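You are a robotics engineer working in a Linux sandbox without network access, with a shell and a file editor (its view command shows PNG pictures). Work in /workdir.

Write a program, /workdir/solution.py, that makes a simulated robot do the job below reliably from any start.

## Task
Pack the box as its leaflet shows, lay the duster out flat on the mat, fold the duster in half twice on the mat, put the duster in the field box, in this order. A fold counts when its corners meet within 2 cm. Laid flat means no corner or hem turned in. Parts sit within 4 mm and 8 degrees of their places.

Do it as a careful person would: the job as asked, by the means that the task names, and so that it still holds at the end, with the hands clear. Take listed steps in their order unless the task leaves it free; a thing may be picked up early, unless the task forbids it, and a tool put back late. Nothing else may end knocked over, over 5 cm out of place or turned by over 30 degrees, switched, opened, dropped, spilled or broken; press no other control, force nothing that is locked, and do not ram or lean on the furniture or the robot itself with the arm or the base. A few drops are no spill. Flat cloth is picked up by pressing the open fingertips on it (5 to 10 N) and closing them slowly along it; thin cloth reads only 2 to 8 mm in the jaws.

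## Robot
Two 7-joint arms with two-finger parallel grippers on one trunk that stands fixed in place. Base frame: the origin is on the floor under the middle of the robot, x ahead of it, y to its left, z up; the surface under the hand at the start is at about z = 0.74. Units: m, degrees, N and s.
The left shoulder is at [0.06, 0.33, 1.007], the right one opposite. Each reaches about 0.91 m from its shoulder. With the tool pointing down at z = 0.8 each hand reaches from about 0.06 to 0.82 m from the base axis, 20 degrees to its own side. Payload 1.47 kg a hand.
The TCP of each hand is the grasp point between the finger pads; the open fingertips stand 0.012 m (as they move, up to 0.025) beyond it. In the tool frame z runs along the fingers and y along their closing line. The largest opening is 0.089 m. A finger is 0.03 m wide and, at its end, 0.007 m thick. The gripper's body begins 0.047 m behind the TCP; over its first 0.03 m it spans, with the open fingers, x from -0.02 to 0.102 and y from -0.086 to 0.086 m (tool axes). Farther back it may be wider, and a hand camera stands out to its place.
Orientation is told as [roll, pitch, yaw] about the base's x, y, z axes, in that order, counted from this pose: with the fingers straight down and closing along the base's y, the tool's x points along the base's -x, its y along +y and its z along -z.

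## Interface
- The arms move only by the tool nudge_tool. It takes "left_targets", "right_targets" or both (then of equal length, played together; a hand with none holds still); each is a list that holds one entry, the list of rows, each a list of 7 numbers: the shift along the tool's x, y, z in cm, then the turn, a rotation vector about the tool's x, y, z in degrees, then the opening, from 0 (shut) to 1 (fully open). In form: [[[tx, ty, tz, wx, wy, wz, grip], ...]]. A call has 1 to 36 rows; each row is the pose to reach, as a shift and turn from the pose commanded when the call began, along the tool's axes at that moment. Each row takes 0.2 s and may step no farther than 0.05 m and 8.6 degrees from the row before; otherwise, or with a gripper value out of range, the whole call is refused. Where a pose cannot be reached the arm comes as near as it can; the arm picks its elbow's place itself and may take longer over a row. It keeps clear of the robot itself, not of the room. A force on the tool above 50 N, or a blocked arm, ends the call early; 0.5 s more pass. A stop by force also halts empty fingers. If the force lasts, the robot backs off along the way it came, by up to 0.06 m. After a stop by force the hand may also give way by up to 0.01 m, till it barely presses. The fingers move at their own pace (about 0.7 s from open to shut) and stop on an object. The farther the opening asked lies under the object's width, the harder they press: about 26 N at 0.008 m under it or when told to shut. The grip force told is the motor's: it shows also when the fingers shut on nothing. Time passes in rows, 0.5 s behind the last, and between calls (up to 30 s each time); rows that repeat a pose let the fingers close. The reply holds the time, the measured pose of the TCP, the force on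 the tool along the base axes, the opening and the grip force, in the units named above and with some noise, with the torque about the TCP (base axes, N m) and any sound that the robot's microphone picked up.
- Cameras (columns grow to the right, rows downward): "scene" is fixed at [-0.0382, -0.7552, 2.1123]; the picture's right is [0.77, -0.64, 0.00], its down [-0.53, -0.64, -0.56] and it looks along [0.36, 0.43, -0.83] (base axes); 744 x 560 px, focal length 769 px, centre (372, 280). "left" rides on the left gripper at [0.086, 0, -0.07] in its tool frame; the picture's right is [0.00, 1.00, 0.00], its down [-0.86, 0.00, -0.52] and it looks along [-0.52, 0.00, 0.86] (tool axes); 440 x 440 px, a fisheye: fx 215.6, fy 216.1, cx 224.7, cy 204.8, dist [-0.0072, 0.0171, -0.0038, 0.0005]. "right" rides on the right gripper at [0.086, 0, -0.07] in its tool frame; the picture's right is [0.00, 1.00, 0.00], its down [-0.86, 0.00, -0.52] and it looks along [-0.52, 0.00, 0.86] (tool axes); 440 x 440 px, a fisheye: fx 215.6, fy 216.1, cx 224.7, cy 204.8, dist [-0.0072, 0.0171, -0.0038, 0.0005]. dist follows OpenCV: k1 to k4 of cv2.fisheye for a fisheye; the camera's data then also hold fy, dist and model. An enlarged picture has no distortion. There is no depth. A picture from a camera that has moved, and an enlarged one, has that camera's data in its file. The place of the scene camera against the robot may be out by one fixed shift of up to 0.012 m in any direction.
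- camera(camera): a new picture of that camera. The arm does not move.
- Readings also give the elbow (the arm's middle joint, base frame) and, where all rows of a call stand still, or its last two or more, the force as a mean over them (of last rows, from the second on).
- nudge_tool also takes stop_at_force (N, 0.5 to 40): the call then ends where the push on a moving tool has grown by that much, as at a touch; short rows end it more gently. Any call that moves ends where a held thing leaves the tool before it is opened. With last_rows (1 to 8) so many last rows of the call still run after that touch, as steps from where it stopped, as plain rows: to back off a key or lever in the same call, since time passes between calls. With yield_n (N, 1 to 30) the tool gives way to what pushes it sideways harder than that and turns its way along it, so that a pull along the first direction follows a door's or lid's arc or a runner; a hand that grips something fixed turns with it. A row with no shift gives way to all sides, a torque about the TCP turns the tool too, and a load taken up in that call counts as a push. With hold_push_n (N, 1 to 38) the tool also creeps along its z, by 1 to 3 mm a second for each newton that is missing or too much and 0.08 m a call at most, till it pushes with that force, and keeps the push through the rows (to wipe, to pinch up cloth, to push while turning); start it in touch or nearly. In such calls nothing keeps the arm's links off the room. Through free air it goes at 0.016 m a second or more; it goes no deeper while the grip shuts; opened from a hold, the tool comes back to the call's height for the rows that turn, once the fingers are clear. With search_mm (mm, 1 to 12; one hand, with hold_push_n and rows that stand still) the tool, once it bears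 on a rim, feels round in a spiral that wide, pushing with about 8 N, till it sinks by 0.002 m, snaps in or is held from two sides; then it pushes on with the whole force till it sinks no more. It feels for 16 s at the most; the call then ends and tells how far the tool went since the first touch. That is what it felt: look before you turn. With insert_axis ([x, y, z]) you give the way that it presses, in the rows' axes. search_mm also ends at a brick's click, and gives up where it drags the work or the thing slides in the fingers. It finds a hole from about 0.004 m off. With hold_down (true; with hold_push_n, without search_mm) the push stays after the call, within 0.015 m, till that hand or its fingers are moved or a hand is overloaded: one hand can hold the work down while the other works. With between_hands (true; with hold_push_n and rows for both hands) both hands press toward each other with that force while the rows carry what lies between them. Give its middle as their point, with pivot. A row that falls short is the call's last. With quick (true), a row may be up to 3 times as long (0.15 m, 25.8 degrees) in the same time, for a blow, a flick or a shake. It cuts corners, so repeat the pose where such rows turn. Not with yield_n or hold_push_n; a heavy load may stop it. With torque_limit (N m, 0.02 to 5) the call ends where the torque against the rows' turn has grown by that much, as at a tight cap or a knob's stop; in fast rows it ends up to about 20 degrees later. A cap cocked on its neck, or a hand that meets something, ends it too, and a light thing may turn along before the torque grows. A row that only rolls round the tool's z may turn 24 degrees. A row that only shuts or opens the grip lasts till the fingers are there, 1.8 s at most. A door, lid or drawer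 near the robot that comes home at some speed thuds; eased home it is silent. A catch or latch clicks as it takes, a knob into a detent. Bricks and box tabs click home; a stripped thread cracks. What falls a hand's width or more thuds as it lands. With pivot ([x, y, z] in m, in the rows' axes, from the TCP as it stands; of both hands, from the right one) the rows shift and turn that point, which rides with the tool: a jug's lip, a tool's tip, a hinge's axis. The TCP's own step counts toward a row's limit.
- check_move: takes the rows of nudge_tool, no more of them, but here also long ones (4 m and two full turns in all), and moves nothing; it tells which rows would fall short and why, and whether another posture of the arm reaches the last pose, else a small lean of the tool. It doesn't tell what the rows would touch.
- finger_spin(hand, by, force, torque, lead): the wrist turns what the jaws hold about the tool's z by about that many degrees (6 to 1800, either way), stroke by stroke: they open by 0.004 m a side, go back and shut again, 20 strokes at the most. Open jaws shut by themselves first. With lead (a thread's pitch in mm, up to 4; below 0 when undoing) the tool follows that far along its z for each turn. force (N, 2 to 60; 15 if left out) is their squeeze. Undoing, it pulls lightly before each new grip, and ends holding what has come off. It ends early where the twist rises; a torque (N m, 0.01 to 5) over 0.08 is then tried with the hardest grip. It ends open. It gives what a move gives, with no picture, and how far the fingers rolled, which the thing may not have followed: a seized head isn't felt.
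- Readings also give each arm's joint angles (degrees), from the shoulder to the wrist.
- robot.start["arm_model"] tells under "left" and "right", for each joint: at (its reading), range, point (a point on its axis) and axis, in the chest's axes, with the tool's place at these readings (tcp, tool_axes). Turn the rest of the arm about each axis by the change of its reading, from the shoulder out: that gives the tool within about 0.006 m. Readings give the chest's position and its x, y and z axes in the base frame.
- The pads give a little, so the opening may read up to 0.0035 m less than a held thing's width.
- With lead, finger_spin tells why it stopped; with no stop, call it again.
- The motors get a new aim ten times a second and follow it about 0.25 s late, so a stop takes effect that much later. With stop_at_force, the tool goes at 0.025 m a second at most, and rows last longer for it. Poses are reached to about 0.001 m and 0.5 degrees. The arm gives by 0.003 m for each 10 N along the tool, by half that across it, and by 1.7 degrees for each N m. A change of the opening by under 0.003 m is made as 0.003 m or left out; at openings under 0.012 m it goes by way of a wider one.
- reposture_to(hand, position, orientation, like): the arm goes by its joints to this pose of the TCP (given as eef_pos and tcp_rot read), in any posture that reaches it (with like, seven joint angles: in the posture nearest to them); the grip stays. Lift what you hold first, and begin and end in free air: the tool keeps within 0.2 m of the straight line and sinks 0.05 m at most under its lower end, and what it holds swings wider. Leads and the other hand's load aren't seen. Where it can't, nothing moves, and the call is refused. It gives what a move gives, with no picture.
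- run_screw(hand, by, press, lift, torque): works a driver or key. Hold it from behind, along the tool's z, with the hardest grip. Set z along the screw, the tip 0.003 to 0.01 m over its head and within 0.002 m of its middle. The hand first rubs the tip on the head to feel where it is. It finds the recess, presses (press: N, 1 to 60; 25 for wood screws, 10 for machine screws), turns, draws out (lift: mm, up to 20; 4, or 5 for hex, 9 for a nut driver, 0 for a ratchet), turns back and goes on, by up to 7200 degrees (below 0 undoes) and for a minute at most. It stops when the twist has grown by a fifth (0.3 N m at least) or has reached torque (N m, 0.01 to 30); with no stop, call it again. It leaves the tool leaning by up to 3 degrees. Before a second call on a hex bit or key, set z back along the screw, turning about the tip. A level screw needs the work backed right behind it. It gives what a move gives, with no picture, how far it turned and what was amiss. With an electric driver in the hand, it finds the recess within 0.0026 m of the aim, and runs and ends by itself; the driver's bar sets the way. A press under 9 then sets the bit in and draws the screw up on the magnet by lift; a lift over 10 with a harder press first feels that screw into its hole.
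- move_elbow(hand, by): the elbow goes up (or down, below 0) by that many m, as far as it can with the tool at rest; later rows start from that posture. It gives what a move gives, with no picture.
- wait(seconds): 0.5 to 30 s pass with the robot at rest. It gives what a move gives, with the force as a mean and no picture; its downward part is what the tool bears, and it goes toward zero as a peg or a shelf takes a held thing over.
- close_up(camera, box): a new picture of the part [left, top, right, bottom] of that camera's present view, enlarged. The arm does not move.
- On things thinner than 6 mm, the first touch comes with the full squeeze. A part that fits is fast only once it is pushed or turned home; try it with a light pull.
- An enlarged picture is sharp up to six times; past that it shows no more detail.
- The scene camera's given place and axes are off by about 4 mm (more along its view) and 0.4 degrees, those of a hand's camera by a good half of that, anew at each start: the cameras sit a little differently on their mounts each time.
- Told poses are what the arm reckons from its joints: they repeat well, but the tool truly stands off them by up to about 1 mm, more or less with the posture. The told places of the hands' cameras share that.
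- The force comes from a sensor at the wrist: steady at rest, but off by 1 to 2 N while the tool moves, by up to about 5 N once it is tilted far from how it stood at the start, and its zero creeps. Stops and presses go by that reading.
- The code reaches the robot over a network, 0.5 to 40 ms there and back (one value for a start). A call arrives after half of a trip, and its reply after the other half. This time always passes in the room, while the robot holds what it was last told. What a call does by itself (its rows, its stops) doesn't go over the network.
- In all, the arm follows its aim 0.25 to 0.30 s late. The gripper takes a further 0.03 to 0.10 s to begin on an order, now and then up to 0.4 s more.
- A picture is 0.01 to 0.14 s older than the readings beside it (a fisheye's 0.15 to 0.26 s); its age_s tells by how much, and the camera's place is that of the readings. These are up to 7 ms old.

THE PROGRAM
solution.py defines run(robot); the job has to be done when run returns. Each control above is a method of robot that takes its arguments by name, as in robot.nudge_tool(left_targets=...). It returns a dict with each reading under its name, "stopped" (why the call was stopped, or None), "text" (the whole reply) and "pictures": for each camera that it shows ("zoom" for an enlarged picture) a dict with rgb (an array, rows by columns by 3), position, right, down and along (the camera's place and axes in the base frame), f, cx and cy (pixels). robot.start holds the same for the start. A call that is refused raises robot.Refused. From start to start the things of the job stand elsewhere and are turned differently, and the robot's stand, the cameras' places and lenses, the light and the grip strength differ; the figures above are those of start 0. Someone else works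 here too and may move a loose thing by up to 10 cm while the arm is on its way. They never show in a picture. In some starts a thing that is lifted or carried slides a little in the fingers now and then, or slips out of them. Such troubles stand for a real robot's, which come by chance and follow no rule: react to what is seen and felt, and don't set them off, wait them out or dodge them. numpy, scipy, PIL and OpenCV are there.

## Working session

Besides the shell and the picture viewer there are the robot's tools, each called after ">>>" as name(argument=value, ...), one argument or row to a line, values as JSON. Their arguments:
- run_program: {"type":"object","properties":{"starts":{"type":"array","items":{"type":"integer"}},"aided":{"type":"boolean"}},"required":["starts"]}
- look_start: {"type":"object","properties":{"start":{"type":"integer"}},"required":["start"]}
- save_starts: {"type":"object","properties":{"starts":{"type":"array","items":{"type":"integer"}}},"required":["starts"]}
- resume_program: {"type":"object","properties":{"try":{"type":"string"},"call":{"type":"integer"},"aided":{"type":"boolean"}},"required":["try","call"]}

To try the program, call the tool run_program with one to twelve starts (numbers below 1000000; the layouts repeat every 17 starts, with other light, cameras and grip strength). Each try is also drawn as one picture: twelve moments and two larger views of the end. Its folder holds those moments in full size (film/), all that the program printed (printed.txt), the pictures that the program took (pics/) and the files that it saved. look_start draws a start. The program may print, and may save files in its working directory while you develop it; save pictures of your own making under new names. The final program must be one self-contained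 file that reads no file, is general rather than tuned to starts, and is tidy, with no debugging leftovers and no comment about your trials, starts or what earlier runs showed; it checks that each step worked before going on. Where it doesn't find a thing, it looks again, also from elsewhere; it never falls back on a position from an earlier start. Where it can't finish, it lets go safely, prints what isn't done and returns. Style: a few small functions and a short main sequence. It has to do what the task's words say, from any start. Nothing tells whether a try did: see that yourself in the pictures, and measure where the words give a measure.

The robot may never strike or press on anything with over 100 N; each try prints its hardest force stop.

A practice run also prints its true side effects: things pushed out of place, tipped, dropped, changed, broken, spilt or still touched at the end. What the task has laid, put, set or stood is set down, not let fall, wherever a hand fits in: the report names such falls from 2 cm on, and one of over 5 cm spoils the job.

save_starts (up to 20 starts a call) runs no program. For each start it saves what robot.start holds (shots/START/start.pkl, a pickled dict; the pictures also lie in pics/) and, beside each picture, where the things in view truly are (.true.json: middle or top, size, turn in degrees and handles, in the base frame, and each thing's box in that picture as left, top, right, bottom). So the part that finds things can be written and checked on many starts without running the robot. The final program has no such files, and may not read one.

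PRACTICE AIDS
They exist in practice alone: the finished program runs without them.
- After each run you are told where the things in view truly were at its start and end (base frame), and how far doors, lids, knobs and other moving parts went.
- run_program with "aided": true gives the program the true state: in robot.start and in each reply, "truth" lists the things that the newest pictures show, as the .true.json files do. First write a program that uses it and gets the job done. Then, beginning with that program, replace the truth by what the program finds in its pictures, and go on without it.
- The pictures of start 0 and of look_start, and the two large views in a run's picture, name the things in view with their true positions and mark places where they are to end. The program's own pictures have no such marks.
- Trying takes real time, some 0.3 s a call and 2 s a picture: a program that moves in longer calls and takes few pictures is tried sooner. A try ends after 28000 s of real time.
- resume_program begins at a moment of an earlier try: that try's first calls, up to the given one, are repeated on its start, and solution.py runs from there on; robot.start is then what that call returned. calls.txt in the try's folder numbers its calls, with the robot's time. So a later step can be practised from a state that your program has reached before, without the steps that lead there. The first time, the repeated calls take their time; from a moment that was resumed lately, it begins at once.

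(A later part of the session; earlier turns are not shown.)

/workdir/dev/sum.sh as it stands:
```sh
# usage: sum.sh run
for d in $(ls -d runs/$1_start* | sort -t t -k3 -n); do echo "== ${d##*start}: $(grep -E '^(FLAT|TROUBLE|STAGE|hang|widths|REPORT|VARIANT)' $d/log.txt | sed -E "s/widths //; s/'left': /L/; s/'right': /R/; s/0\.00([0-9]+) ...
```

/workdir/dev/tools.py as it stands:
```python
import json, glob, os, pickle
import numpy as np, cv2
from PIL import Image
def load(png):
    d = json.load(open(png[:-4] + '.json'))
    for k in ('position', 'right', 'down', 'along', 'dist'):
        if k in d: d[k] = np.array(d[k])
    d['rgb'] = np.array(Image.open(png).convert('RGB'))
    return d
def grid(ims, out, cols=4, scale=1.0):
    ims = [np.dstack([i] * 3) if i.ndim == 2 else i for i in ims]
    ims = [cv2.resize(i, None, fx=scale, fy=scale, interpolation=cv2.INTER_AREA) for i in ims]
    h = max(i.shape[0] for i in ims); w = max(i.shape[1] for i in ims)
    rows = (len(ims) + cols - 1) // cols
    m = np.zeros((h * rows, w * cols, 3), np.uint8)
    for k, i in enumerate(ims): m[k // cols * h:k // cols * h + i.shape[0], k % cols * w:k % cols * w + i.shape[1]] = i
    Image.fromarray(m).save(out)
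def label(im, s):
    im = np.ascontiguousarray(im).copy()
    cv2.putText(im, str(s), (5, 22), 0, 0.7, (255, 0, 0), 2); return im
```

>>> run_program(
  starts=[0,1,2,3,4,5,6,7,8,9,10,11],
  aided=true,
)

```text
start 0: the program ran to its end; ended at 327 s after 159 calls; force stops 0; side effects: none; picture: runs/020_start0/film.png
truly, at the start (base frame, m): flight pack middle [0.559, -0.413, 0.795], turned 65.0 degrees; flight pack middle [0.641, -0.461, 0.795], turned 174.0 degrees; glue bottle middle [0.597, -0.539, 0.791], turned -156.0 degrees; propeller tube middle [0.635, -0.395, 0.807], turned -169.0 degrees; cell checker middle [0.542, -0.545, 0.778], turned 3.0 degrees; duster middle [0.694, 0.086, 0.761], its own corners [[0.65, 0.173, 0.741], [0.605, 0.092, 0.754], [0.756, -0.012, 0.8], [0.741, 0.162, 0.745]], 17% lying open; mat top [0.482, 0.024, 0.74], turned -90.0 degrees; field box top [0.343, -0.421, 0.746], turned -90.0 degrees; charging chart middle [0.243, -0.764, 0.873], turned 0.0 degrees; field box middle [0.375, -0.421, 0.763], turned -90.0 degrees
truly, at the end (base frame, m): flight pack middle [0.559, -0.413, 0.795], turned 65.0 degrees; flight pack middle [0.641, -0.461, 0.795], turned 174.0 degrees; glue bottle middle [0.597, -0.539, 0.791], turned -156.0 degrees; propeller tube middle [0.635, -0.395, 0.807], turned -169.0 degrees; cell checker middle [0.542, -0.545, 0.778], turned 3.0 degrees; duster middle [0.323, 0.105, 0.747], its own corners [[0.483, 0.287, 0.753], [0.237, 0.25, 0.741], [0.274, -0.138, 0.741], [0.335, 0.104, 0.744]], 42% lying open; mat top [0.482, 0.024, 0.74], turned -90.0 degrees; field box top [0.343, -0.421, 0.746], turned -90.0 degrees; folded teal t-shirt middle [0.376, 0.453, 0.75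], turned -91.0 degrees; folded teal t-shirt middle [0.378, 0.461, 0.771], turned -89.0 degrees; field box middle [0.375, -0.421, 0.763], turned -90.0 degrees
EXC <run_path>.Trouble: the duster does not lie flat

start 1: the program ran to its end; ended at 289 s after 154 calls; force stops 0; side effects: none; picture: runs/020_start1/film.png
truly, at the start (base frame, m): flight pack middle [0.572, -0.334, 0.795], turned -120.0 degrees; flight pack middle [0.675, -0.358, 0.795], turned 35.0 degrees; glue bottle middle [0.562, -0.432, 0.791], turned 102.0 degrees; propeller tube middle [0.646, -0.458, 0.807], turned 151.0 degrees; cell checker middle [0.619, -0.533, 0.778], turned 120.0 degrees; duster middle [0.592, 0.066, 0.761], its own corners [[0.542, 0.159, 0.741], [0.497, 0.099, 0.747], [0.696, -0.058, 0.741], [0.589, 0.12, 0.749]], 20% lying open; mat top [0.482, 0.024, 0.74], turned -90.0 degrees; field box top [0.343, -0.421, 0.746], turned -90.0 degrees; charging chart middle [0.243, -0.764, 0.873], turned 0.0 degrees; field box middle [0.375, -0.421, 0.763], turned -90.0 degrees
truly, at the end (base frame, m): flight pack middle [0.572, -0.334, 0.795], turned -120.0 degrees; flight pack middle [0.675, -0.358, 0.795], turned 35.0 degrees; glue bottle middle [0.562, -0.432, 0.791], turned 102.0 degrees; propeller tube middle [0.646, -0.458, 0.807], turned 151.0 degrees; cell checker middle [0.619, -0.533, 0.778], turned 120.0 degrees; duster middle [0.34, -0.415, 0.751], its own corners [[0.347, -0.3, 0.777], [0.422, -0.334, 0.753], [0.423, -0.306, 0.75], [0.352, -0.3, 0.771]], 29% lying open; mat top [0.482, 0.024, 0.74], turned -90.0 degrees; field box top [0.343, -0.421, 0.746], turned -90.0 degrees; field box middle [0.375, -0.421, 0.763], turned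 -90.0 degrees; folded teal t-shirt middle [0.378, 0.461, 0.771], turned -89.0 degrees; folded teal t-shirt middle [0.376, 0.453, 0.75], turned -91.0 degrees; charging chart middle [0.243, -0.764, 0.873], turned 0.0 degrees

start 2: the program ran to its end; ended at 248 s after 120 calls; force stops 0; side effects: none; picture: runs/020_start2/film.png
truly, at the start (base frame, m): flight pack middle [0.556, -0.217, 0.795], turned -31.0 degrees; flight pack middle [0.603, -0.375, 0.795], turned -69.0 degrees; glue bottle middle [0.565, -0.317, 0.791], turned 136.0 degrees; propeller tube middle [0.665, -0.21, 0.807], turned 82.0 degrees; cell checker middle [0.558, -0.449, 0.778], turned 124.0 degrees; duster middle [0.619, 0.193, 0.762], its own corners [[0.566, 0.287, 0.741], [0.531, 0.225, 0.753], [0.707, 0.058, 0.744], [0.609, 0.256, 0.763]], 20% lying open; mat top [0.482, 0.124, 0.74], turned -90.0 degrees; field box top [0.343, -0.321, 0.746], turned -90.0 degrees; charging chart middle [0.243, -0.664, 0.873], turned 0.0 degrees; field box middle [0.375, -0.321, 0.763], turned -90.0 degrees
truly, at the end (base frame, m): flight pack middle [0.556, -0.217, 0.795], turned -31.0 degrees; flight pack middle [0.603, -0.375, 0.795], turned -69.0 degrees; glue bottle middle [0.565, -0.317, 0.791], turned 136.0 degrees; propeller tube middle [0.665, -0.21, 0.807], turned 82.0 degrees; cell checker middle [0.558, -0.449, 0.778], turned 124.0 degrees; duster middle [0.471, 0.123, 0.753], its own corners [[0.443, 0.13, 0.801], [0.456, 0.136, 0.752], [0.433, -0.065, 0.745], [0.373, 0.112, 0.762]], 27% lying open; mat top [0.482, 0.124, 0.74], turned -90.0 degrees; field box top [0.343, -0.321, 0.746], turned -90.0 degrees; folded teal t-shirt middle [0.378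, 0.561, 0.771], turned -89.0 degrees; folded teal t-shirt middle [0.376, 0.553, 0.75], turned -91.0 degrees; field box middle [0.375, -0.321, 0.763], turned -90.0 degrees; field box leaflet middle [0.846, -0.245, 0.873], turned -85.0 degrees
EXC <run_path>.Trouble: the duster does not lie flat

start 3: the program ran to its end; ended at 247 s after 127 calls; force stops 0; side effects: none; picture: runs/020_start3/film.png
truly, at the start (base frame, m): flight pack middle [0.554, -0.442, 0.795], turned -119.0 degrees; flight pack middle [0.633, -0.552, 0.795], turned -25.0 degrees; glue bottle middle [0.626, -0.492, 0.791], turned 41.0 degrees; propeller tube middle [0.604, -0.364, 0.807], turned 176.0 degrees; cell checker middle [0.622, -0.287, 0.778], turned -72.0 degrees; duster middle [0.666, 0.005, 0.762], its own corners [[0.605, 0.087, 0.741], [0.569, 0.022, 0.747], [0.776, -0.113, 0.746], [0.716, 0.078, 0.741]], 19% lying open; mat top [0.482, 0.024, 0.74], turned -90.0 degrees; field box top [0.344, -0.421, 0.746], turned -90.0 degrees; charging chart middle [0.243, -0.764, 0.873], turned 0.0 degrees; field box middle [0.375, -0.421, 0.763], turned -90.0 degrees; folded teal t-shirt middle [0.378, 0.461, 0.771], turned -89.0 degrees
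truly, at the end (base frame, m): flight pack middle [0.554, -0.442, 0.795], turned -119.0 degrees; flight pack middle [0.633, -0.552, 0.795], turned -25.0 degrees; glue bottle middle [0.626, -0.492, 0.791], turned 41.0 degrees; propeller tube middle [0.604, -0.364, 0.807], turned 176.0 degrees; cell checker middle [0.622, -0.287, 0.778], turned -72.0 degrees; duster middle [0.423, 0.047, 0.741], its own corners [[0.59, -0.155, 0.748], [0.272, -0.166, 0.745], [0.255, 0.249, 0.744], [0.568, 0.255, 0.755]], 100% lying open; mat top [0.482, 0.024, 0.74], turned -90.0 degrees; field box top [0.344, -0.421, 0.746], turned -90.0 degrees; folded teal t-shirt middle [0.378, 0.461, 0.771], turned -89.0 degrees; folded teal t-shirt middle [0.376, 0.453, 0.75], turned -91.0 degrees; field box middle [0.375, -0.421, 0.763], turned -90.0 degrees; laundry tub middle [0.872, 0.104, 0.782], turned -90.0 degrees; field box leaflet middle [0.851, -0.352, 0.873], turned -82.0 degrees; teal t-shirt middle [0.881, 0.114, 0.779], its own corners (two of the hem, then the upper outer ends) [[0.8, 0.119, 0.746], [0.876, 0.137, 0.745], [0.897, 0.016, 0.745], [0.82, 0.187, 0.747]], the middle of its top edge [0.973, 0.062, 0.746], 17% lying open
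EXC <run_path>.Trouble: the duster does not lie flat

start 4: the program ran to its end; ended at 216 s after 116 calls; force stops 0; side effects: none; picture: runs/020_start4/film.png
truly, at the start (base frame, m): flight pack middle [0.573, -0.399, 0.795], turned -76.0 degrees; flight pack middle [0.629, -0.392, 0.795], turned -90.0 degrees; glue bottle middle [0.649, -0.498, 0.791], turned 60.0 degrees; propeller tube middle [0.657, -0.307, 0.807], turned -171.0 degrees; cell checker middle [0.582, -0.488, 0.778], turned 131.0 degrees; duster middle [0.688, 0.021, 0.763], its own corners [[0.624, 0.107, 0.741], [0.597, 0.017, 0.748], [0.799, -0.068, 0.741], [0.64, 0.078, 0.784]], 18% lying open; mat top [0.482, 0.024, 0.74], turned -90.0 degrees; field box top [0.343, -0.421, 0.746], turned -90.0 degrees; field box middle [0.375, -0.421, 0.763], turned -90.0 degrees; field box leaflet middle [0.861, -0.318, 0.873], turned -95.0 degrees; teal t-shirt middle [0.881, 0.114, 0.779], its own corners (two of the hem, then the upper outer ends) [[0.8, 0.119, 0.746], [0.876, 0.137, 0.745], [0.897, 0.015, 0.745], [0.82, 0.187, 0.747]], the middle of its top edge [0.973, 0.061, 0.746], 17% lying open; laundry tub middle [0.872, 0.104, 0.782], turned -90.0 degrees; folded teal t-shirt middle [0.378, 0.461, 0.771], turned -89.0 degrees; folded teal t-shirt middle [0.376, 0.453, 0.75], turned -91.0 degrees
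truly, at the end (base frame, m): flight pack middle [0.573, -0.399, 0.795], turned -76.0 degrees; flight pack middle [0.629, -0.392, 0.795], turned -90.0 degrees; glue bottle middle [0.649, -0.498, 0.791], turned 60.0 degrees; propeller tube middle [0.657, -0.307, 0.807], turned -171.0 degrees; cell checker middle [0.582, -0.488, 0.778], turned 131.0 degrees; duster middle [0.349, -0.429, 0.75], its own corners [[0.433, -0.325, 0.747], [0.436, -0.339, 0.752], [0.417, -0.327, 0.747], [0.402, -0.324, 0.751]], 27% lying open; mat top [0.482, 0.024, 0.74], turned -90.0 degrees; field box top [0.343, -0.421, 0.746], turned -90.0 degrees; field box middle [0.375, -0.421, 0.763], turned -90.0 degrees; folded teal t-shirt middle [0.378, 0.461, 0.771], turned -89.0 degrees; folded teal t-shirt middle [0.376, 0.453, 0.75], turned -91.0 degrees; charging chart middle [0.243, -0.764, 0.873], turned 0.0 degrees

start 5: the program ran to its end; ended at 233 s after 118 calls; force stops 0; side effects: none; picture: runs/020_start5/film.png
truly, at the start (base frame, m): flight pack middle [0.581, -0.298, 0.795], turned -87.0 degrees; flight pack middle [0.652, -0.301, 0.795], turned -133.0 degrees; glue bottle middle [0.556, -0.403, 0.791], turned -24.0 degrees; propeller tube middle [0.652, -0.373, 0.807], turned -107.0 degrees; cell checker middle [0.589, -0.534, 0.778], turned 133.0 degrees; duster middle [0.691, 0.079, 0.762], its own corners [[0.655, 0.162, 0.741], [0.601, 0.102, 0.741], [0.737, -0.06, 0.741], [0.664, 0.11, 0.79]], 17% lying open; mat top [0.482, 0.024, 0.74], turned -90.0 degrees; field box top [0.343, -0.421, 0.746], turned -90.0 degrees; field box middle [0.375, -0.421, 0.763], turned -90.0 degrees; field box leaflet middle [0.847, -0.354, 0.873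], turned -98.0 degrees
truly, at the end (base frame, m): flight pack middle [0.581, -0.298, 0.795], turned -87.0 degrees; flight pack middle [0.652, -0.301, 0.795], turned -133.0 degrees; glue bottle middle [0.556, -0.403, 0.791], turned -24.0 degrees; propeller tube middle [0.652, -0.373, 0.807], turned -107.0 degrees; cell checker middle [0.589, -0.534, 0.778], turned 133.0 degrees; duster middle [0.548, 0.06, 0.741], its own corners [[0.386, 0.262, 0.751], [0.69, 0.26, 0.747], [0.705, -0.136, 0.751], [0.416, -0.13, 0.759]], 98% lying open; mat top [0.482, 0.024, 0.74], turned -90.0 degrees; field box top [0.343, -0.421, 0.746], turned -90.0 degrees; field box leaflet middle [0.847, -0.354, 0.873], turned -98.0 degrees; teal t-shirt middle [0.881, 0.114, 0.779], its own corners (two of the hem, then the upper outer ends) [[0.8, 0.119, 0.746], [0.876, 0.137, 0.745], [0.897, 0.015, 0.745], [0.82, 0.187, 0.747]], the middle of its top edge [0.973, 0.061, 0.746], 17% lying open; laundry tub middle [0.872, 0.104, 0.782], turned -90.0 degrees; field box middle [0.375, -0.421, 0.763], turned -90.0 degrees; folded teal t-shirt middle [0.378, 0.461, 0.771], turned -89.0 degrees; folded teal t-shirt middle [0.376, 0.453, 0.75], turned -91.0 degrees
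EXC <run_path>.Trouble: the duster does not lie flat

start 6: the program ran to its end; ended at 245 s after 116 calls; force stops 0; side effects: pressed on wallx- with the arm or base; picture: runs/020_start6/film.png
truly, at the start (base frame, m): flight pack middle [0.563, -0.31, 0.795], turned 49.0 degrees; flight pack middle [0.556, -0.393, 0.795], turned 65.0 degrees; glue bottle middle [0.686, -0.542, 0.791], turned -160.0 degrees; propeller tube middle [0.649, -0.461, 0.807], turned 117.0 degrees; cell checker middle [0.677, -0.316, 0.778], turned -128.0 degrees; duster middle [0.652, 0.01, 0.763], its own corners [[0.598, 0.089, 0.741], [0.559, 0.022, 0.747], [0.758, -0.084, 0.763], [0.623, 0.066, 0.781]], 18% lying open; mat top [0.482, 0.024, 0.74], turned -90.0 degrees; field box top [0.343, -0.421, 0.746], turned -90.0 degrees; charging chart middle [0.243, -0.764, 0.873], turned 0.0 degrees; field box middle [0.375, -0.421, 0.763], turned -90.0 degrees
truly, at the end (base frame, m): flight pack middle [0.563, -0.31, 0.795], turned 49.0 degrees; flight pack middle [0.556, -0.393, 0.795], turned 65.0 degrees; glue bottle middle [0.686, -0.542, 0.791], turned -160.0 degrees; propeller tube middle [0.649, -0.461, 0.807], turned 117.0 degrees; cell checker middle [0.677, -0.316, 0.778], turned -128.0 degrees; duster middle [0.356, 0.08, 0.745], its own corners [[0.224, 0.27, 0.767], [0.403, 0.273, 0.741], [0.553, -0.09, 0.744], [0.253, -0.124, 0.752]], 76% lying open; mat top [0.482, 0.024, 0.74], turned -90.0 degrees; field box top [0.343, -0.421, 0.746], turned -90.0 degrees; folded teal t-shirt middle [0.378, 0.461, 0.771], turned -89.0 degrees; field box middle [0.375, -0.421, 0.763], turned -90.0 degrees; folded teal t-shirt middle [0.376,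 0.453, 0.75], turned -91.0 degrees
EXC <run_path>.Trouble: the duster does not lie flat

start 7: the program ran to its end; ended at 236 s after 128 calls; force stops 0; side effects: none; picture: runs/020_start7/film.png
truly, at the start (base frame, m): flight pack middle [0.472, -0.585, 0.795], turned -90.0 degrees; flight pack middle [0.597, -0.318, 0.795], turned 163.0 degrees; glue bottle middle [0.671, -0.346, 0.791], turned 14.0 degrees; propeller tube middle [0.554, -0.459, 0.807], turned 107.0 degrees; cell checker middle [0.664, -0.404, 0.778], turned 81.0 degrees; duster middle [0.58, 0.056, 0.76], its own corners [[0.527, 0.15, 0.741], [0.481, 0.082, 0.748], [0.683, -0.082, 0.741], [0.572, 0.126, 0.747]], 20% lying open; mat top [0.482, 0.024, 0.74], turned -90.0 degrees; field box top [0.343, -0.421, 0.746], turned -90.0 degrees; charging chart middle [0.243, -0.764, 0.873], turned 0.0 degrees; field box middle [0.375, -0.421, 0.763], turned -90.0 degrees
truly, at the end (base frame, m): flight pack middle [0.472, -0.585, 0.795], turned -90.0 degrees; flight pack middle [0.597, -0.318, 0.795], turned 163.0 degrees; glue bottle middle [0.671, -0.346, 0.791], turned 14.0 degrees; propeller tube middle [0.554, -0.459, 0.807], turned 107.0 degrees; cell checker middle [0.664, -0.404, 0.778], turned 81.0 degrees; duster middle [0.344, -0.398, 0.753], its own corners [[0.429, -0.355, 0.749], [0.325, -0.316, 0.786], [0.357, -0.3, 0.804], [0.423, -0.316, 0.767]], 27% lying open; mat top [0.482, 0.024, 0.74], turned -90.0 degrees; field box top [0.343, -0.421, 0.746], turned -90.0 degrees; field box middle [0.375, -0.421, 0.763], turned -90.0 degrees; folded teal t-shirt middle [0.378, 0.461, 0.771], turned -89.0 degrees; folded teal t-shirt middle [0.376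, 0.453, 0.75], turned -91.0 degrees; charging chart middle [0.243, -0.764, 0.873], turned 0.0 degrees

start 8: the program ran to its end; ended at 231 s after 108 calls; force stops 0; side effects: none; picture: runs/020_start8/film.png
truly, at the start (base frame, m): flight pack middle [0.686, -0.327, 0.795], turned -131.0 degrees; flight pack middle [0.547, -0.287, 0.795], turned 8.0 degrees; glue bottle middle [0.567, -0.233, 0.791], turned 123.0 degrees; propeller tube middle [0.64, -0.191, 0.807], turned -92.0 degrees; cell checker middle [0.679, -0.441, 0.778], turned 87.0 degrees; duster middle [0.673, 0.103, 0.763], its own corners [[0.62, 0.199, 0.741], [0.57, 0.119, 0.751], [0.777, 0.001, 0.741], [0.668, 0.119, 0.791]], 17% lying open; mat top [0.482, 0.124, 0.74], turned -90.0 degrees; field box top [0.343, -0.321, 0.746], turned -90.0 degrees; charging chart middle [0.243, -0.664, 0.873], turned 0.0 degrees; teal t-shirt middle [0.881, 0.214, 0.779], its own corners (two of the hem, then the upper outer ends) [[0.8, 0.219, 0.746], [0.876, 0.237, 0.745], [0.897, 0.115, 0.745], [0.82, 0.287, 0.747]], the middle of its top edge [0.973, 0.161, 0.746], 17% lying open; laundry tub middle [0.872, 0.204, 0.782], turned -90.0 degrees; field box middle [0.375, -0.321, 0.763], turned -90.0 degrees; folded teal t-shirt middle [0.378, 0.561, 0.771], turned -89.0 degrees; folded teal t-shirt middle [0.376, 0.553, 0.75], turned -91.0 degrees; carton of clevises middle [0.937, 0.216, 1.224], turned -93.0 degrees; carton of hinges middle [0.937, 0.305, 1.239], turned -91.0 degrees
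truly, at the end (base frame, m): flight pack middle [0.686, -0.327, 0.795], turned -131.0 degrees; flight pack middle [0.547, -0.287, 0.795], turned 8.0 degrees; glue bottle middle [0.567, -0.233, 0.791], turned 123.0 degrees; propeller tube middle [0.64, -0.191, 0.807], turned -92.0 degrees; cell checker middle [0.679, -0.441, 0.778], turned 87.0 degrees; duster middle [0.351, 0.061, 0.749], its own corners [[0.275, 0.29, 0.741], [0.303, 0.051, 0.78], [0.563, -0.058, 0.741], [0.264, -0.081, 0.761]], 42% lying open; mat top [0.482, 0.124, 0.74], turned -90.0 degrees; field box top [0.343, -0.321, 0.746], turned -90.0 degrees; field box middle [0.375, -0.321, 0.763], turned -90.0 degrees; folded teal t-shirt middle [0.376, 0.553, 0.75], turned -91.0 degrees; folded teal t-shirt middle [0.378, 0.561, 0.771], turned -89.0 degrees
EXC <run_path>.Trouble: the duster does not lie flat

start 9: the program ran to its end; ended at 233 s after 114 calls; force stops 0; side effects: none; picture: runs/020_start9/film.png
truly, at the start (base frame, m): flight pack middle [0.635, -0.551, 0.795], turned 59.0 degrees; flight pack middle [0.504, -0.59, 0.795], turned -6.0 degrees; glue bottle middle [0.565, -0.504, 0.791], turned -115.0 degrees; propeller tube middle [0.555, -0.348, 0.807], turned 18.0 degrees; cell checker middle [0.601, -0.406, 0.778], turned 90.0 degrees; duster middle [0.575, 0.004, 0.76], its own corners [[0.536, 0.104, 0.741], [0.478, 0.043, 0.741], [0.647, -0.127, 0.741], [0.701, 0.019, 0.741]], 22% lying open; mat top [0.482, 0.024, 0.74], turned -90.0 degrees; field box top [0.343, -0.421, 0.746], turned -90.0 degrees; charging chart middle [0.243, -0.764, 0.873], turned 0.0 degrees; field box middle [0.375, -0.421, 0.763], turned -90.0 degrees
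truly, at the end (base frame, m): flight pack middle [0.635, -0.551, 0.795], turned 59.0 degrees; flight pack middle [0.504, -0.59, 0.795], turned -6.0 degrees; glue bottle middle [0.565, -0.504, 0.791], turned -115.0 degrees; propeller tube middle [0.555, -0.348, 0.807], turned 18.0 degrees; cell checker middle [0.601, -0.406, 0.778], turned 90.0 degrees; duster middle [0.558, 0.051, 0.741], its own corners [[0.728, 0.245, 0.741], [0.416, 0.266, 0.745], [0.39, -0.146, 0.746], [0.704, -0.164, 0.744]], 98% lying open; mat top [0.482, 0.024, 0.74], turned -90.0 degrees; field box top [0.343, -0.421, 0.746], turned -90.0 degrees; folded teal t-shirt middle [0.378, 0.461, 0.771], turned -89.0 degrees; folded teal t-shirt middle [0.376, 0.453, 0.75], turned -91.0 degrees; field box middle [0.375, -0.421, 0.763], turned -90.0 degrees
EXC <run_path>.Trouble: the duster does not lie flat

start 10: the program ran to its end; ended at 180 s after 96 calls; force stops 0; side effects: none; picture: runs/020_start10/film.png
truly, at the start (base frame, m): flight pack middle [0.562, -0.365, 0.795], turned 36.0 degrees; flight pack middle [0.653, -0.39, 0.795], turned -30.0 degrees; glue bottle middle [0.546, -0.492, 0.791], turned 172.0 degrees; propeller tube middle [0.584, -0.287, 0.807], turned -164.0 degrees; cell checker middle [0.676, -0.285, 0.778], turned 1.0 degrees; duster middle [0.607, 0.083, 0.761], its own corners [[0.535, 0.173, 0.741], [0.513, 0.097, 0.752], [0.699, -0.016, 0.741], [0.605, 0.16, 0.762]], 20% lying open; mat top [0.482, 0.074, 0.74], turned -90.0 degrees; field box top [0.343, -0.371, 0.746], turned -90.0 degrees; field box middle [0.375, -0.371, 0.763], turned -90.0 degrees; field box leaflet middle [0.858, -0.288, 0.873], turned -93.0 degrees
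truly, at the end (base frame, m): flight pack middle [0.562, -0.365, 0.795], turned 36.0 degrees; flight pack middle [0.653, -0.39, 0.795], turned -30.0 degrees; glue bottle middle [0.546, -0.492, 0.791], turned 172.0 degrees; propeller tube middle [0.584, -0.287, 0.807], turned -164.0 degrees; cell checker middle [0.676, -0.285, 0.778], turned 1.0 degrees; duster middle [0.549, 0.009, 0.741], its own corners [[0.701, 0.225, 0.741], [0.384, 0.209, 0.741], [0.4, -0.206, 0.741], [0.713, -0.19, 0.744]], 100% lying open; mat top [0.482, 0.074, 0.74], turned -90.0 degrees; field box top [0.343, -0.371, 0.746], turned -90.0 degrees; field box middle [0.375, -0.371, 0.763], turned -90.0 degrees; carton of horns middle [0.937, 0.07, 1.236], turned -90.0 degrees; carton of clevises middle [0.937, 0.166, 1.224], turned -93.0 degrees
EXC <run_path>.Trouble: the place is out of reach

start 11: the program ran to its end; ended at 179 s after 96 calls; force stops 0; side effects: none; picture: runs/020_start11/film.png
truly, at the start (base frame, m): flight pack middle [0.565, -0.413, 0.795], turned 140.0 degrees; flight pack middle [0.63, -0.5, 0.795], turned -115.0 degrees; glue bottle middle [0.603, -0.306, 0.791], turned 177.0 degrees; propeller tube middle [0.642, -0.443, 0.807], turned 72.0 degrees; cell checker middle [0.551, -0.535, 0.778], turned -132.0 degrees; duster middle [0.612, 0.044, 0.761], its own corners [[0.545, 0.13, 0.741], [0.513, 0.06, 0.741], [0.718, -0.068, 0.751], [0.62, 0.104, 0.741]], 19% lying open; mat top [0.482, 0.024, 0.74], turned -90.0 degrees; field box top [0.343, -0.421, 0.746], turned -90.0 degrees; charging chart middle [0.243, -0.764, 0.873], turned 0.0 degrees; field box middle [0.375, -0.421, 0.763], turned -90.0 degrees
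truly, at the end (base frame, m): flight pack middle [0.565, -0.413, 0.795], turned 140.0 degrees; flight pack middle [0.63, -0.5, 0.795], turned -115.0 degrees; glue bottle middle [0.603, -0.306, 0.791], turned 177.0 degrees; propeller tube middle [0.642, -0.443, 0.807], turned 72.0 degrees; cell checker middle [0.551, -0.535, 0.778], turned -132.0 degrees; duster middle [0.37, -0.04, 0.741], its own corners [[0.535, 0.159, 0.741], [0.227, 0.168, 0.754], [0.203, -0.232, 0.75], [0.499, -0.241, 0.741]], 98% lying open; mat top [0.482, 0.024, 0.74], turned -90.0 degrees; field box top [0.343, -0.421, 0.746], turned -90.0 degrees; field box middle [0.375, -0.421, 0.763], turned -90.0 degrees; field box leaflet middle [0.815, -0.303, 0.873], turned -87.0 degrees
EXC <run_path>.Trouble: the place is out of reach
```

```bash
cd /workdir && bash dev/sum.sh 020
```

```text
== 0: V3.5 0 
  None 4 s 0.2 off 112 gaps [14,224,118,329] true [60,244,148,338] 0.17 0.81 L73 h0.36 R32 h0.44 L0.0105 R25 
  unfurled 97 s 0.347 off 155 gaps [6,147,156,176] true [-3,17,281,35] 0.72 0.767 R35 !! a hand was stopped on its way 
  failed 121 s 0.317 off 135 gaps [216,5,272,58] true [233,4,347,59] 0.34 0.807 R45 h0.46 L32 h0.46 R25 L2 
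  unfurled 223 s 0.402 off 139 gaps [6,36,118,245] true [55,64,111,248] 0.4 0.779 R6 h0.42 L55 h0.46 R2 L27 
== 1: V5 1 
  None 4 s 0.186 off 115 gaps [7,126,226,354] true [89,121,216,369] 0.2 0.812 L0.0105 h0.34 R24 h0.48 L24 R24 
  unfurled 96 s 0.77 off 89 gaps [22,18,95,51] true [13,19,107,59] 0.77 0.769 L27,R24 
  turned 126 s 0.991 off 11 gaps [4,15,7,0] true [2,19,5,1] 0.97 0.753 
  ironed 146 s 1.016 off 10 gaps [2,14,3,0] true [-2,24,3,10] 0.99 0.751 L24,R2 
  turned 175 s 1.003 off 10 gaps [14,3,3,12] true [15,-4,-5,13] 0.98 0.755 
  ironed 198 s 1.02 off 4 gaps [4,2,1,6] true [-3,-5,2,5] 1.0 0.759 L27,R27 
  fold1 234 s [0.419 0.158] d [4,9] top 0.753 open 0.52 L68,R0.0109 L54,R0.0109 
  fold2 266 s [0.219 0.177] d [18,53,86,86,91,91] top 0.774 open 0.29 R27 
  stowed 289 s d [7,28,74,79,80,85] top 0.777 open 0.29 
== 2: V7 0 
  None 4 s 0.194 off 128 gaps [307,326,18,40] true [337,402,27,30] 0.2 0.819 L72 h0.46 R2 h0.43 L55 R23 
  unfurled 106 s 0.468 off 155 gaps [87,2,198,74] true [112,-3,264,74] 0.47 0.774 L55 h0.37 R2 h0.46 L49 R23 
  unfurled 207 s 0.404 off 155 gaps [123,1,255,3] true [126,26,290,24] 0.43 0.782 L0.0107 h0.40 R81 !! a hand was stopped on its way 
== 3: V3.5 1 
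  None 4 s 0.189 off 138 gaps [310,162,207,19] true [342,155,197,15] 0.19 0.811 L76 h0.32 R32 h0.41 L27 h0.44 R19 L24 
  unfurled 122 s 0.97 off 14 gaps [2,8,12,2] true [3,5,16,25] 0.96 0.756 
  ironed 147 s 0.994 off 8 gaps [1,5,12,4] true [0,-3,9,4] 0.99 0.752 L24,R24 
  turned 178 s 0.985 off 15 gaps [1,22,15,5] true [7,26,18,3] 1.0 0.753 
  ironed 198 s 1.0 off 9 gaps [1,0,14,2] true [2,2,11,-3] 1.0 0.758 L19,R27 
  turned 227 s 0.991 off 8 gaps [10,2,6,3] true [6,-4,1,3] 0.99 0.753 
== 4: V5 0 
  None 4 s 0.177 off 98 gaps [5,105,252,346] true [111,134,247,340] 0.18 0.802 L88 h0.28 R16 h0.49 L36 R24 
  unfurled 104 s 0.948 off 24 gaps [8,4,3,27] true [0,-2,-2,26] 0.93 0.759 
  ironed 127 s 1.014 off 7 gaps [2,1,3,2] true [-5,0,0,2] 0.99 0.753 L24,R24 
  fold1 159 s [0.418 0.157] d [5,9] top 0.752 open 0.51 L48,R68 L32,R44 
  fold2 196 s [0.211 0.167] d [11,18,21,23,36,40] top 0.765 open 0.28 R32 
  stowed 216 s d [15,15,16,23,31,37] top 0.766 open 0.27 
== 5: V7 1 
  None 4 s 0.176 off 121 gaps [314,220,176,1] true [329,303,203,21] 0.17 0.827 L43 h0.53 R24 !! the duster slipped 
  failed 50 s 0.36 off 140 gaps [9,59,190,247] true [6,129,203,247] 0.37 0.777 R84 h0.28 L24 h0.50 R24 L19 
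  unfurled 150 s 0.753 off 61 gaps [0,56,33,41] true [3,116,55,62] 0.72 0.787 L24,R0.0 R24 
  turned 185 s 0.912 off 54 gaps [11,22,1,64] true [1,12,-4,111] 0.9 0.757 
  ironed 209 s 0.934 off 35 gaps [2,33,1,14] true [-3,31,-3,0] 0.92 0.759 L24,R19 
== 6: V3.5 0 
  None 4 s 0.183 off 121 gaps [150,302,18,218] true [159,300,34,246] 0.18 0.808 L73 h0.33 R41 h0.42 L35 h0.44 R27 L19 
  unfurled 130 s 0.243 off 146 gaps [10,305,4,250] true [67,275,10,34] 0.37 0.773 L59 h0.30 R49 h0.50 L51 R24 
  unfurled 232 s 0.775 off 89 gaps [113,20,4,0] true [123,9,6,-1] 0.76 0.769 !! a hand was stopped on its way 
== 7: V5 1 
  None 4 s 0.182 off 112 gaps [26,215,141,344] true [75,200,131,373] 0.2 0.809 L88 h0.38 R2 h0.46 L31 R24 
  unfurled 97 s 0.753 off 78 gaps [56,13,72,46] true [52,10,111,51] 0.75 0.778 L27,R24 
  turned 124 s 0.941 off 40 gaps [7,18,57,2] true [-3,5,83,-2] 0.94 0.762 
  ironed 147 s 0.983 off 8 gaps [1,6,10,4] true [-1,-2,-1,4] 0.99 0.749 L24,R24 
  fold1 180 s [0.414 0.154] d [5,10] top 0.753 open 0.51 L31,R41 L31,R37 
  fold2 212 s [0.231 0.171] d [5,35,91,96,108,113] top 0.771 open 0.3 R68 
  stowed 236 s d [40,43,77,99,105,117] top 0.804 open 0.27 
== 8: V7 0 
  None 4 s 0.175 off 133 gaps [157,323,12,216] true [161,323,6,219] 0.17 0.835 L35 h0.36 R26 h0.44 L26 R29 
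  unfurled 108 s 0.64 off 93 gaps [76,6,102,78] true [128,18,143,85] 0.64 0.775 L26,R7 !! a hand was stopped on its way 
  failed 134 s 0.544 off 115 gaps [90,9,126,94] true [120,41,123,107] 0.52 0.779 L26 h0.41 R38 h0.44 L26 R26 
== 9: V3.5 1 
  None 4 s 0.2 off 123 gaps [1,135,210,322] true [9,143,203,325] 0.22 0.803 R41 h0.47 L32 R24 
  unfurled 82 s 0.767 off 80 gaps [98,6,54,7] true [91,-2,37,9] 0.77 0.773 L27,R24 
  turned 111 s 0.888 off 48 gaps [2,57,4,43] true [4,55,33,39] 0.88 0.762 
  ironed 133 s 0.882 off 50 gaps [5,65,4,43] true [10,64,30,38] 0.87 0.763 L32,R19 
  turned 162 s 0.879 off 53 gaps [32,5,57,20] true [47,-1,66,21] 0.87 0.76 
  ironed 185 s 0.858 off 53 gaps [7,45,6,43] true [27,38,38,42] 0.85 0.757 L24,R16 
  turned 213 s 0.961 off 42 gaps [46,0,2,1] true [78,-2,-1,-2] 0.94 0.764 
== 10: V5 0 
  None 4 s 0.186 off 116 gaps [3,181,213,329] true [78,243,217,324] 0.2 0.8 L85 h0.34 R27 h0.42 L53 h0.45 R25 L27 
  unfurled 122 s 0.815 off 69 gaps [27,85,16,31] true [21,85,13,44] 0.83 0.765 L2,R25 
  turned 153 s 0.976 off 8 gaps [1,12,7,3] true [0,3,-3,2] 1.0 0.751 
  ironed 176 s 0.988 off 7 gaps [0,2,3,2] true [0,-1,-1,4] 1.0 0.748 
== 11: V7 1 
  None 4 s 0.18 off 127 gaps [336,66,304,5] true [396,66,316,-3] 0.19 0.805 L52 h0.38 R2 h0.54 L2 R2 
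  unfurled 103 s 0.871 off 68 gaps [63,4,30,5] true [67,-2,41,2] 0.86 0.764 
  ironed 124 s 0.954 off 29 gaps [8,1,32,2] true [6,0,46,1] 0.94 0.758 L24,R2 
  turned 152 s 0.978 off 9 gaps [7,13,3,3] true [1,20,2,5] 0.96 0.756 
  ironed 172 s 0.991 off 8 gaps [3,9,3,6] true [-1,21,0,10] 0.98 0.754 
```

```bash
cd /workdir && cat dev/sheet.py && ls runs/020_start0 runs/020_start4 && python3 dev/sheet.py tmp/m.png 020 0,1,2,3,4,5,6,7,8,9,10,11 '_W|unfurled' 0.4 8
```

```text
import sys,glob,re
sys.path.insert(0,'/workdir/dev')
from tools import *
# usage: sheet.py out run starts(comma) pattern(regex) scale cols
out,run,starts,pat,scale=sys.argv[1:6]
rows=[]
for s in starts.split(','):
    fs=[f for f in sorted(glob.glob(f'/workdir/runs/{run}_start{s}/dbg*.png')) if re.search(pat,f.split('/')[-1])]
    rows.append([label(np.array(Image.open(f).convert('RGB')),f"{s} {f.split('/')[-1][3:-4]}") for f in fs])
if len(sys.argv)>6:
    ims=[i for r in rows for i in r]; cols=int(sys.argv[6])
else:
    cols=max(len(r) for r in rows); ims=[i for r in rows for i in r+[np.zeros((8,8,3),np.uint8)]*(cols-len(r))]
grid(ims,out,cols,float(scale))
runs/020_start0:
calls.txt
dbg01_None.png
dbg02_heap.png
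dbg03_hang.png
dbg04_trail.png
dbg05_hang.png
dbg06_trail.png
dbg07_W.png
dbg08_unfurled.png
dbg09_heap.png
dbg10_failed.png
dbg11_heap.png
dbg12_hang.png
dbg13_trail.png
dbg14_hang.png
dbg15_trail.png
dbg16_W.png
dbg17_unfurled.png
dbg18_heap.png
dbg19_hang.png
dbg20_trail.png
dbg21_hang.png
dbg22_trail.png
dbg23_W.png
film
film.png
log.txt
pics
printed.txt
solution.py

runs/020_start4:
calls.txt
dbg01_None.png
dbg02_heap.png
dbg03_hang.png
dbg04_trail.png
dbg05_hang.png
dbg06_trail.png
dbg07_W.png
dbg08_unfurled.png
dbg09_ironed.png
dbg10_measure.png
dbg11_measure.png
dbg12_twor.png
dbg13_measure.png
dbg14_stowr.png
dbg15_drag.png
dbg16_end.png
film
film.png
log.txt
pics
printed.txt
solution.py
```

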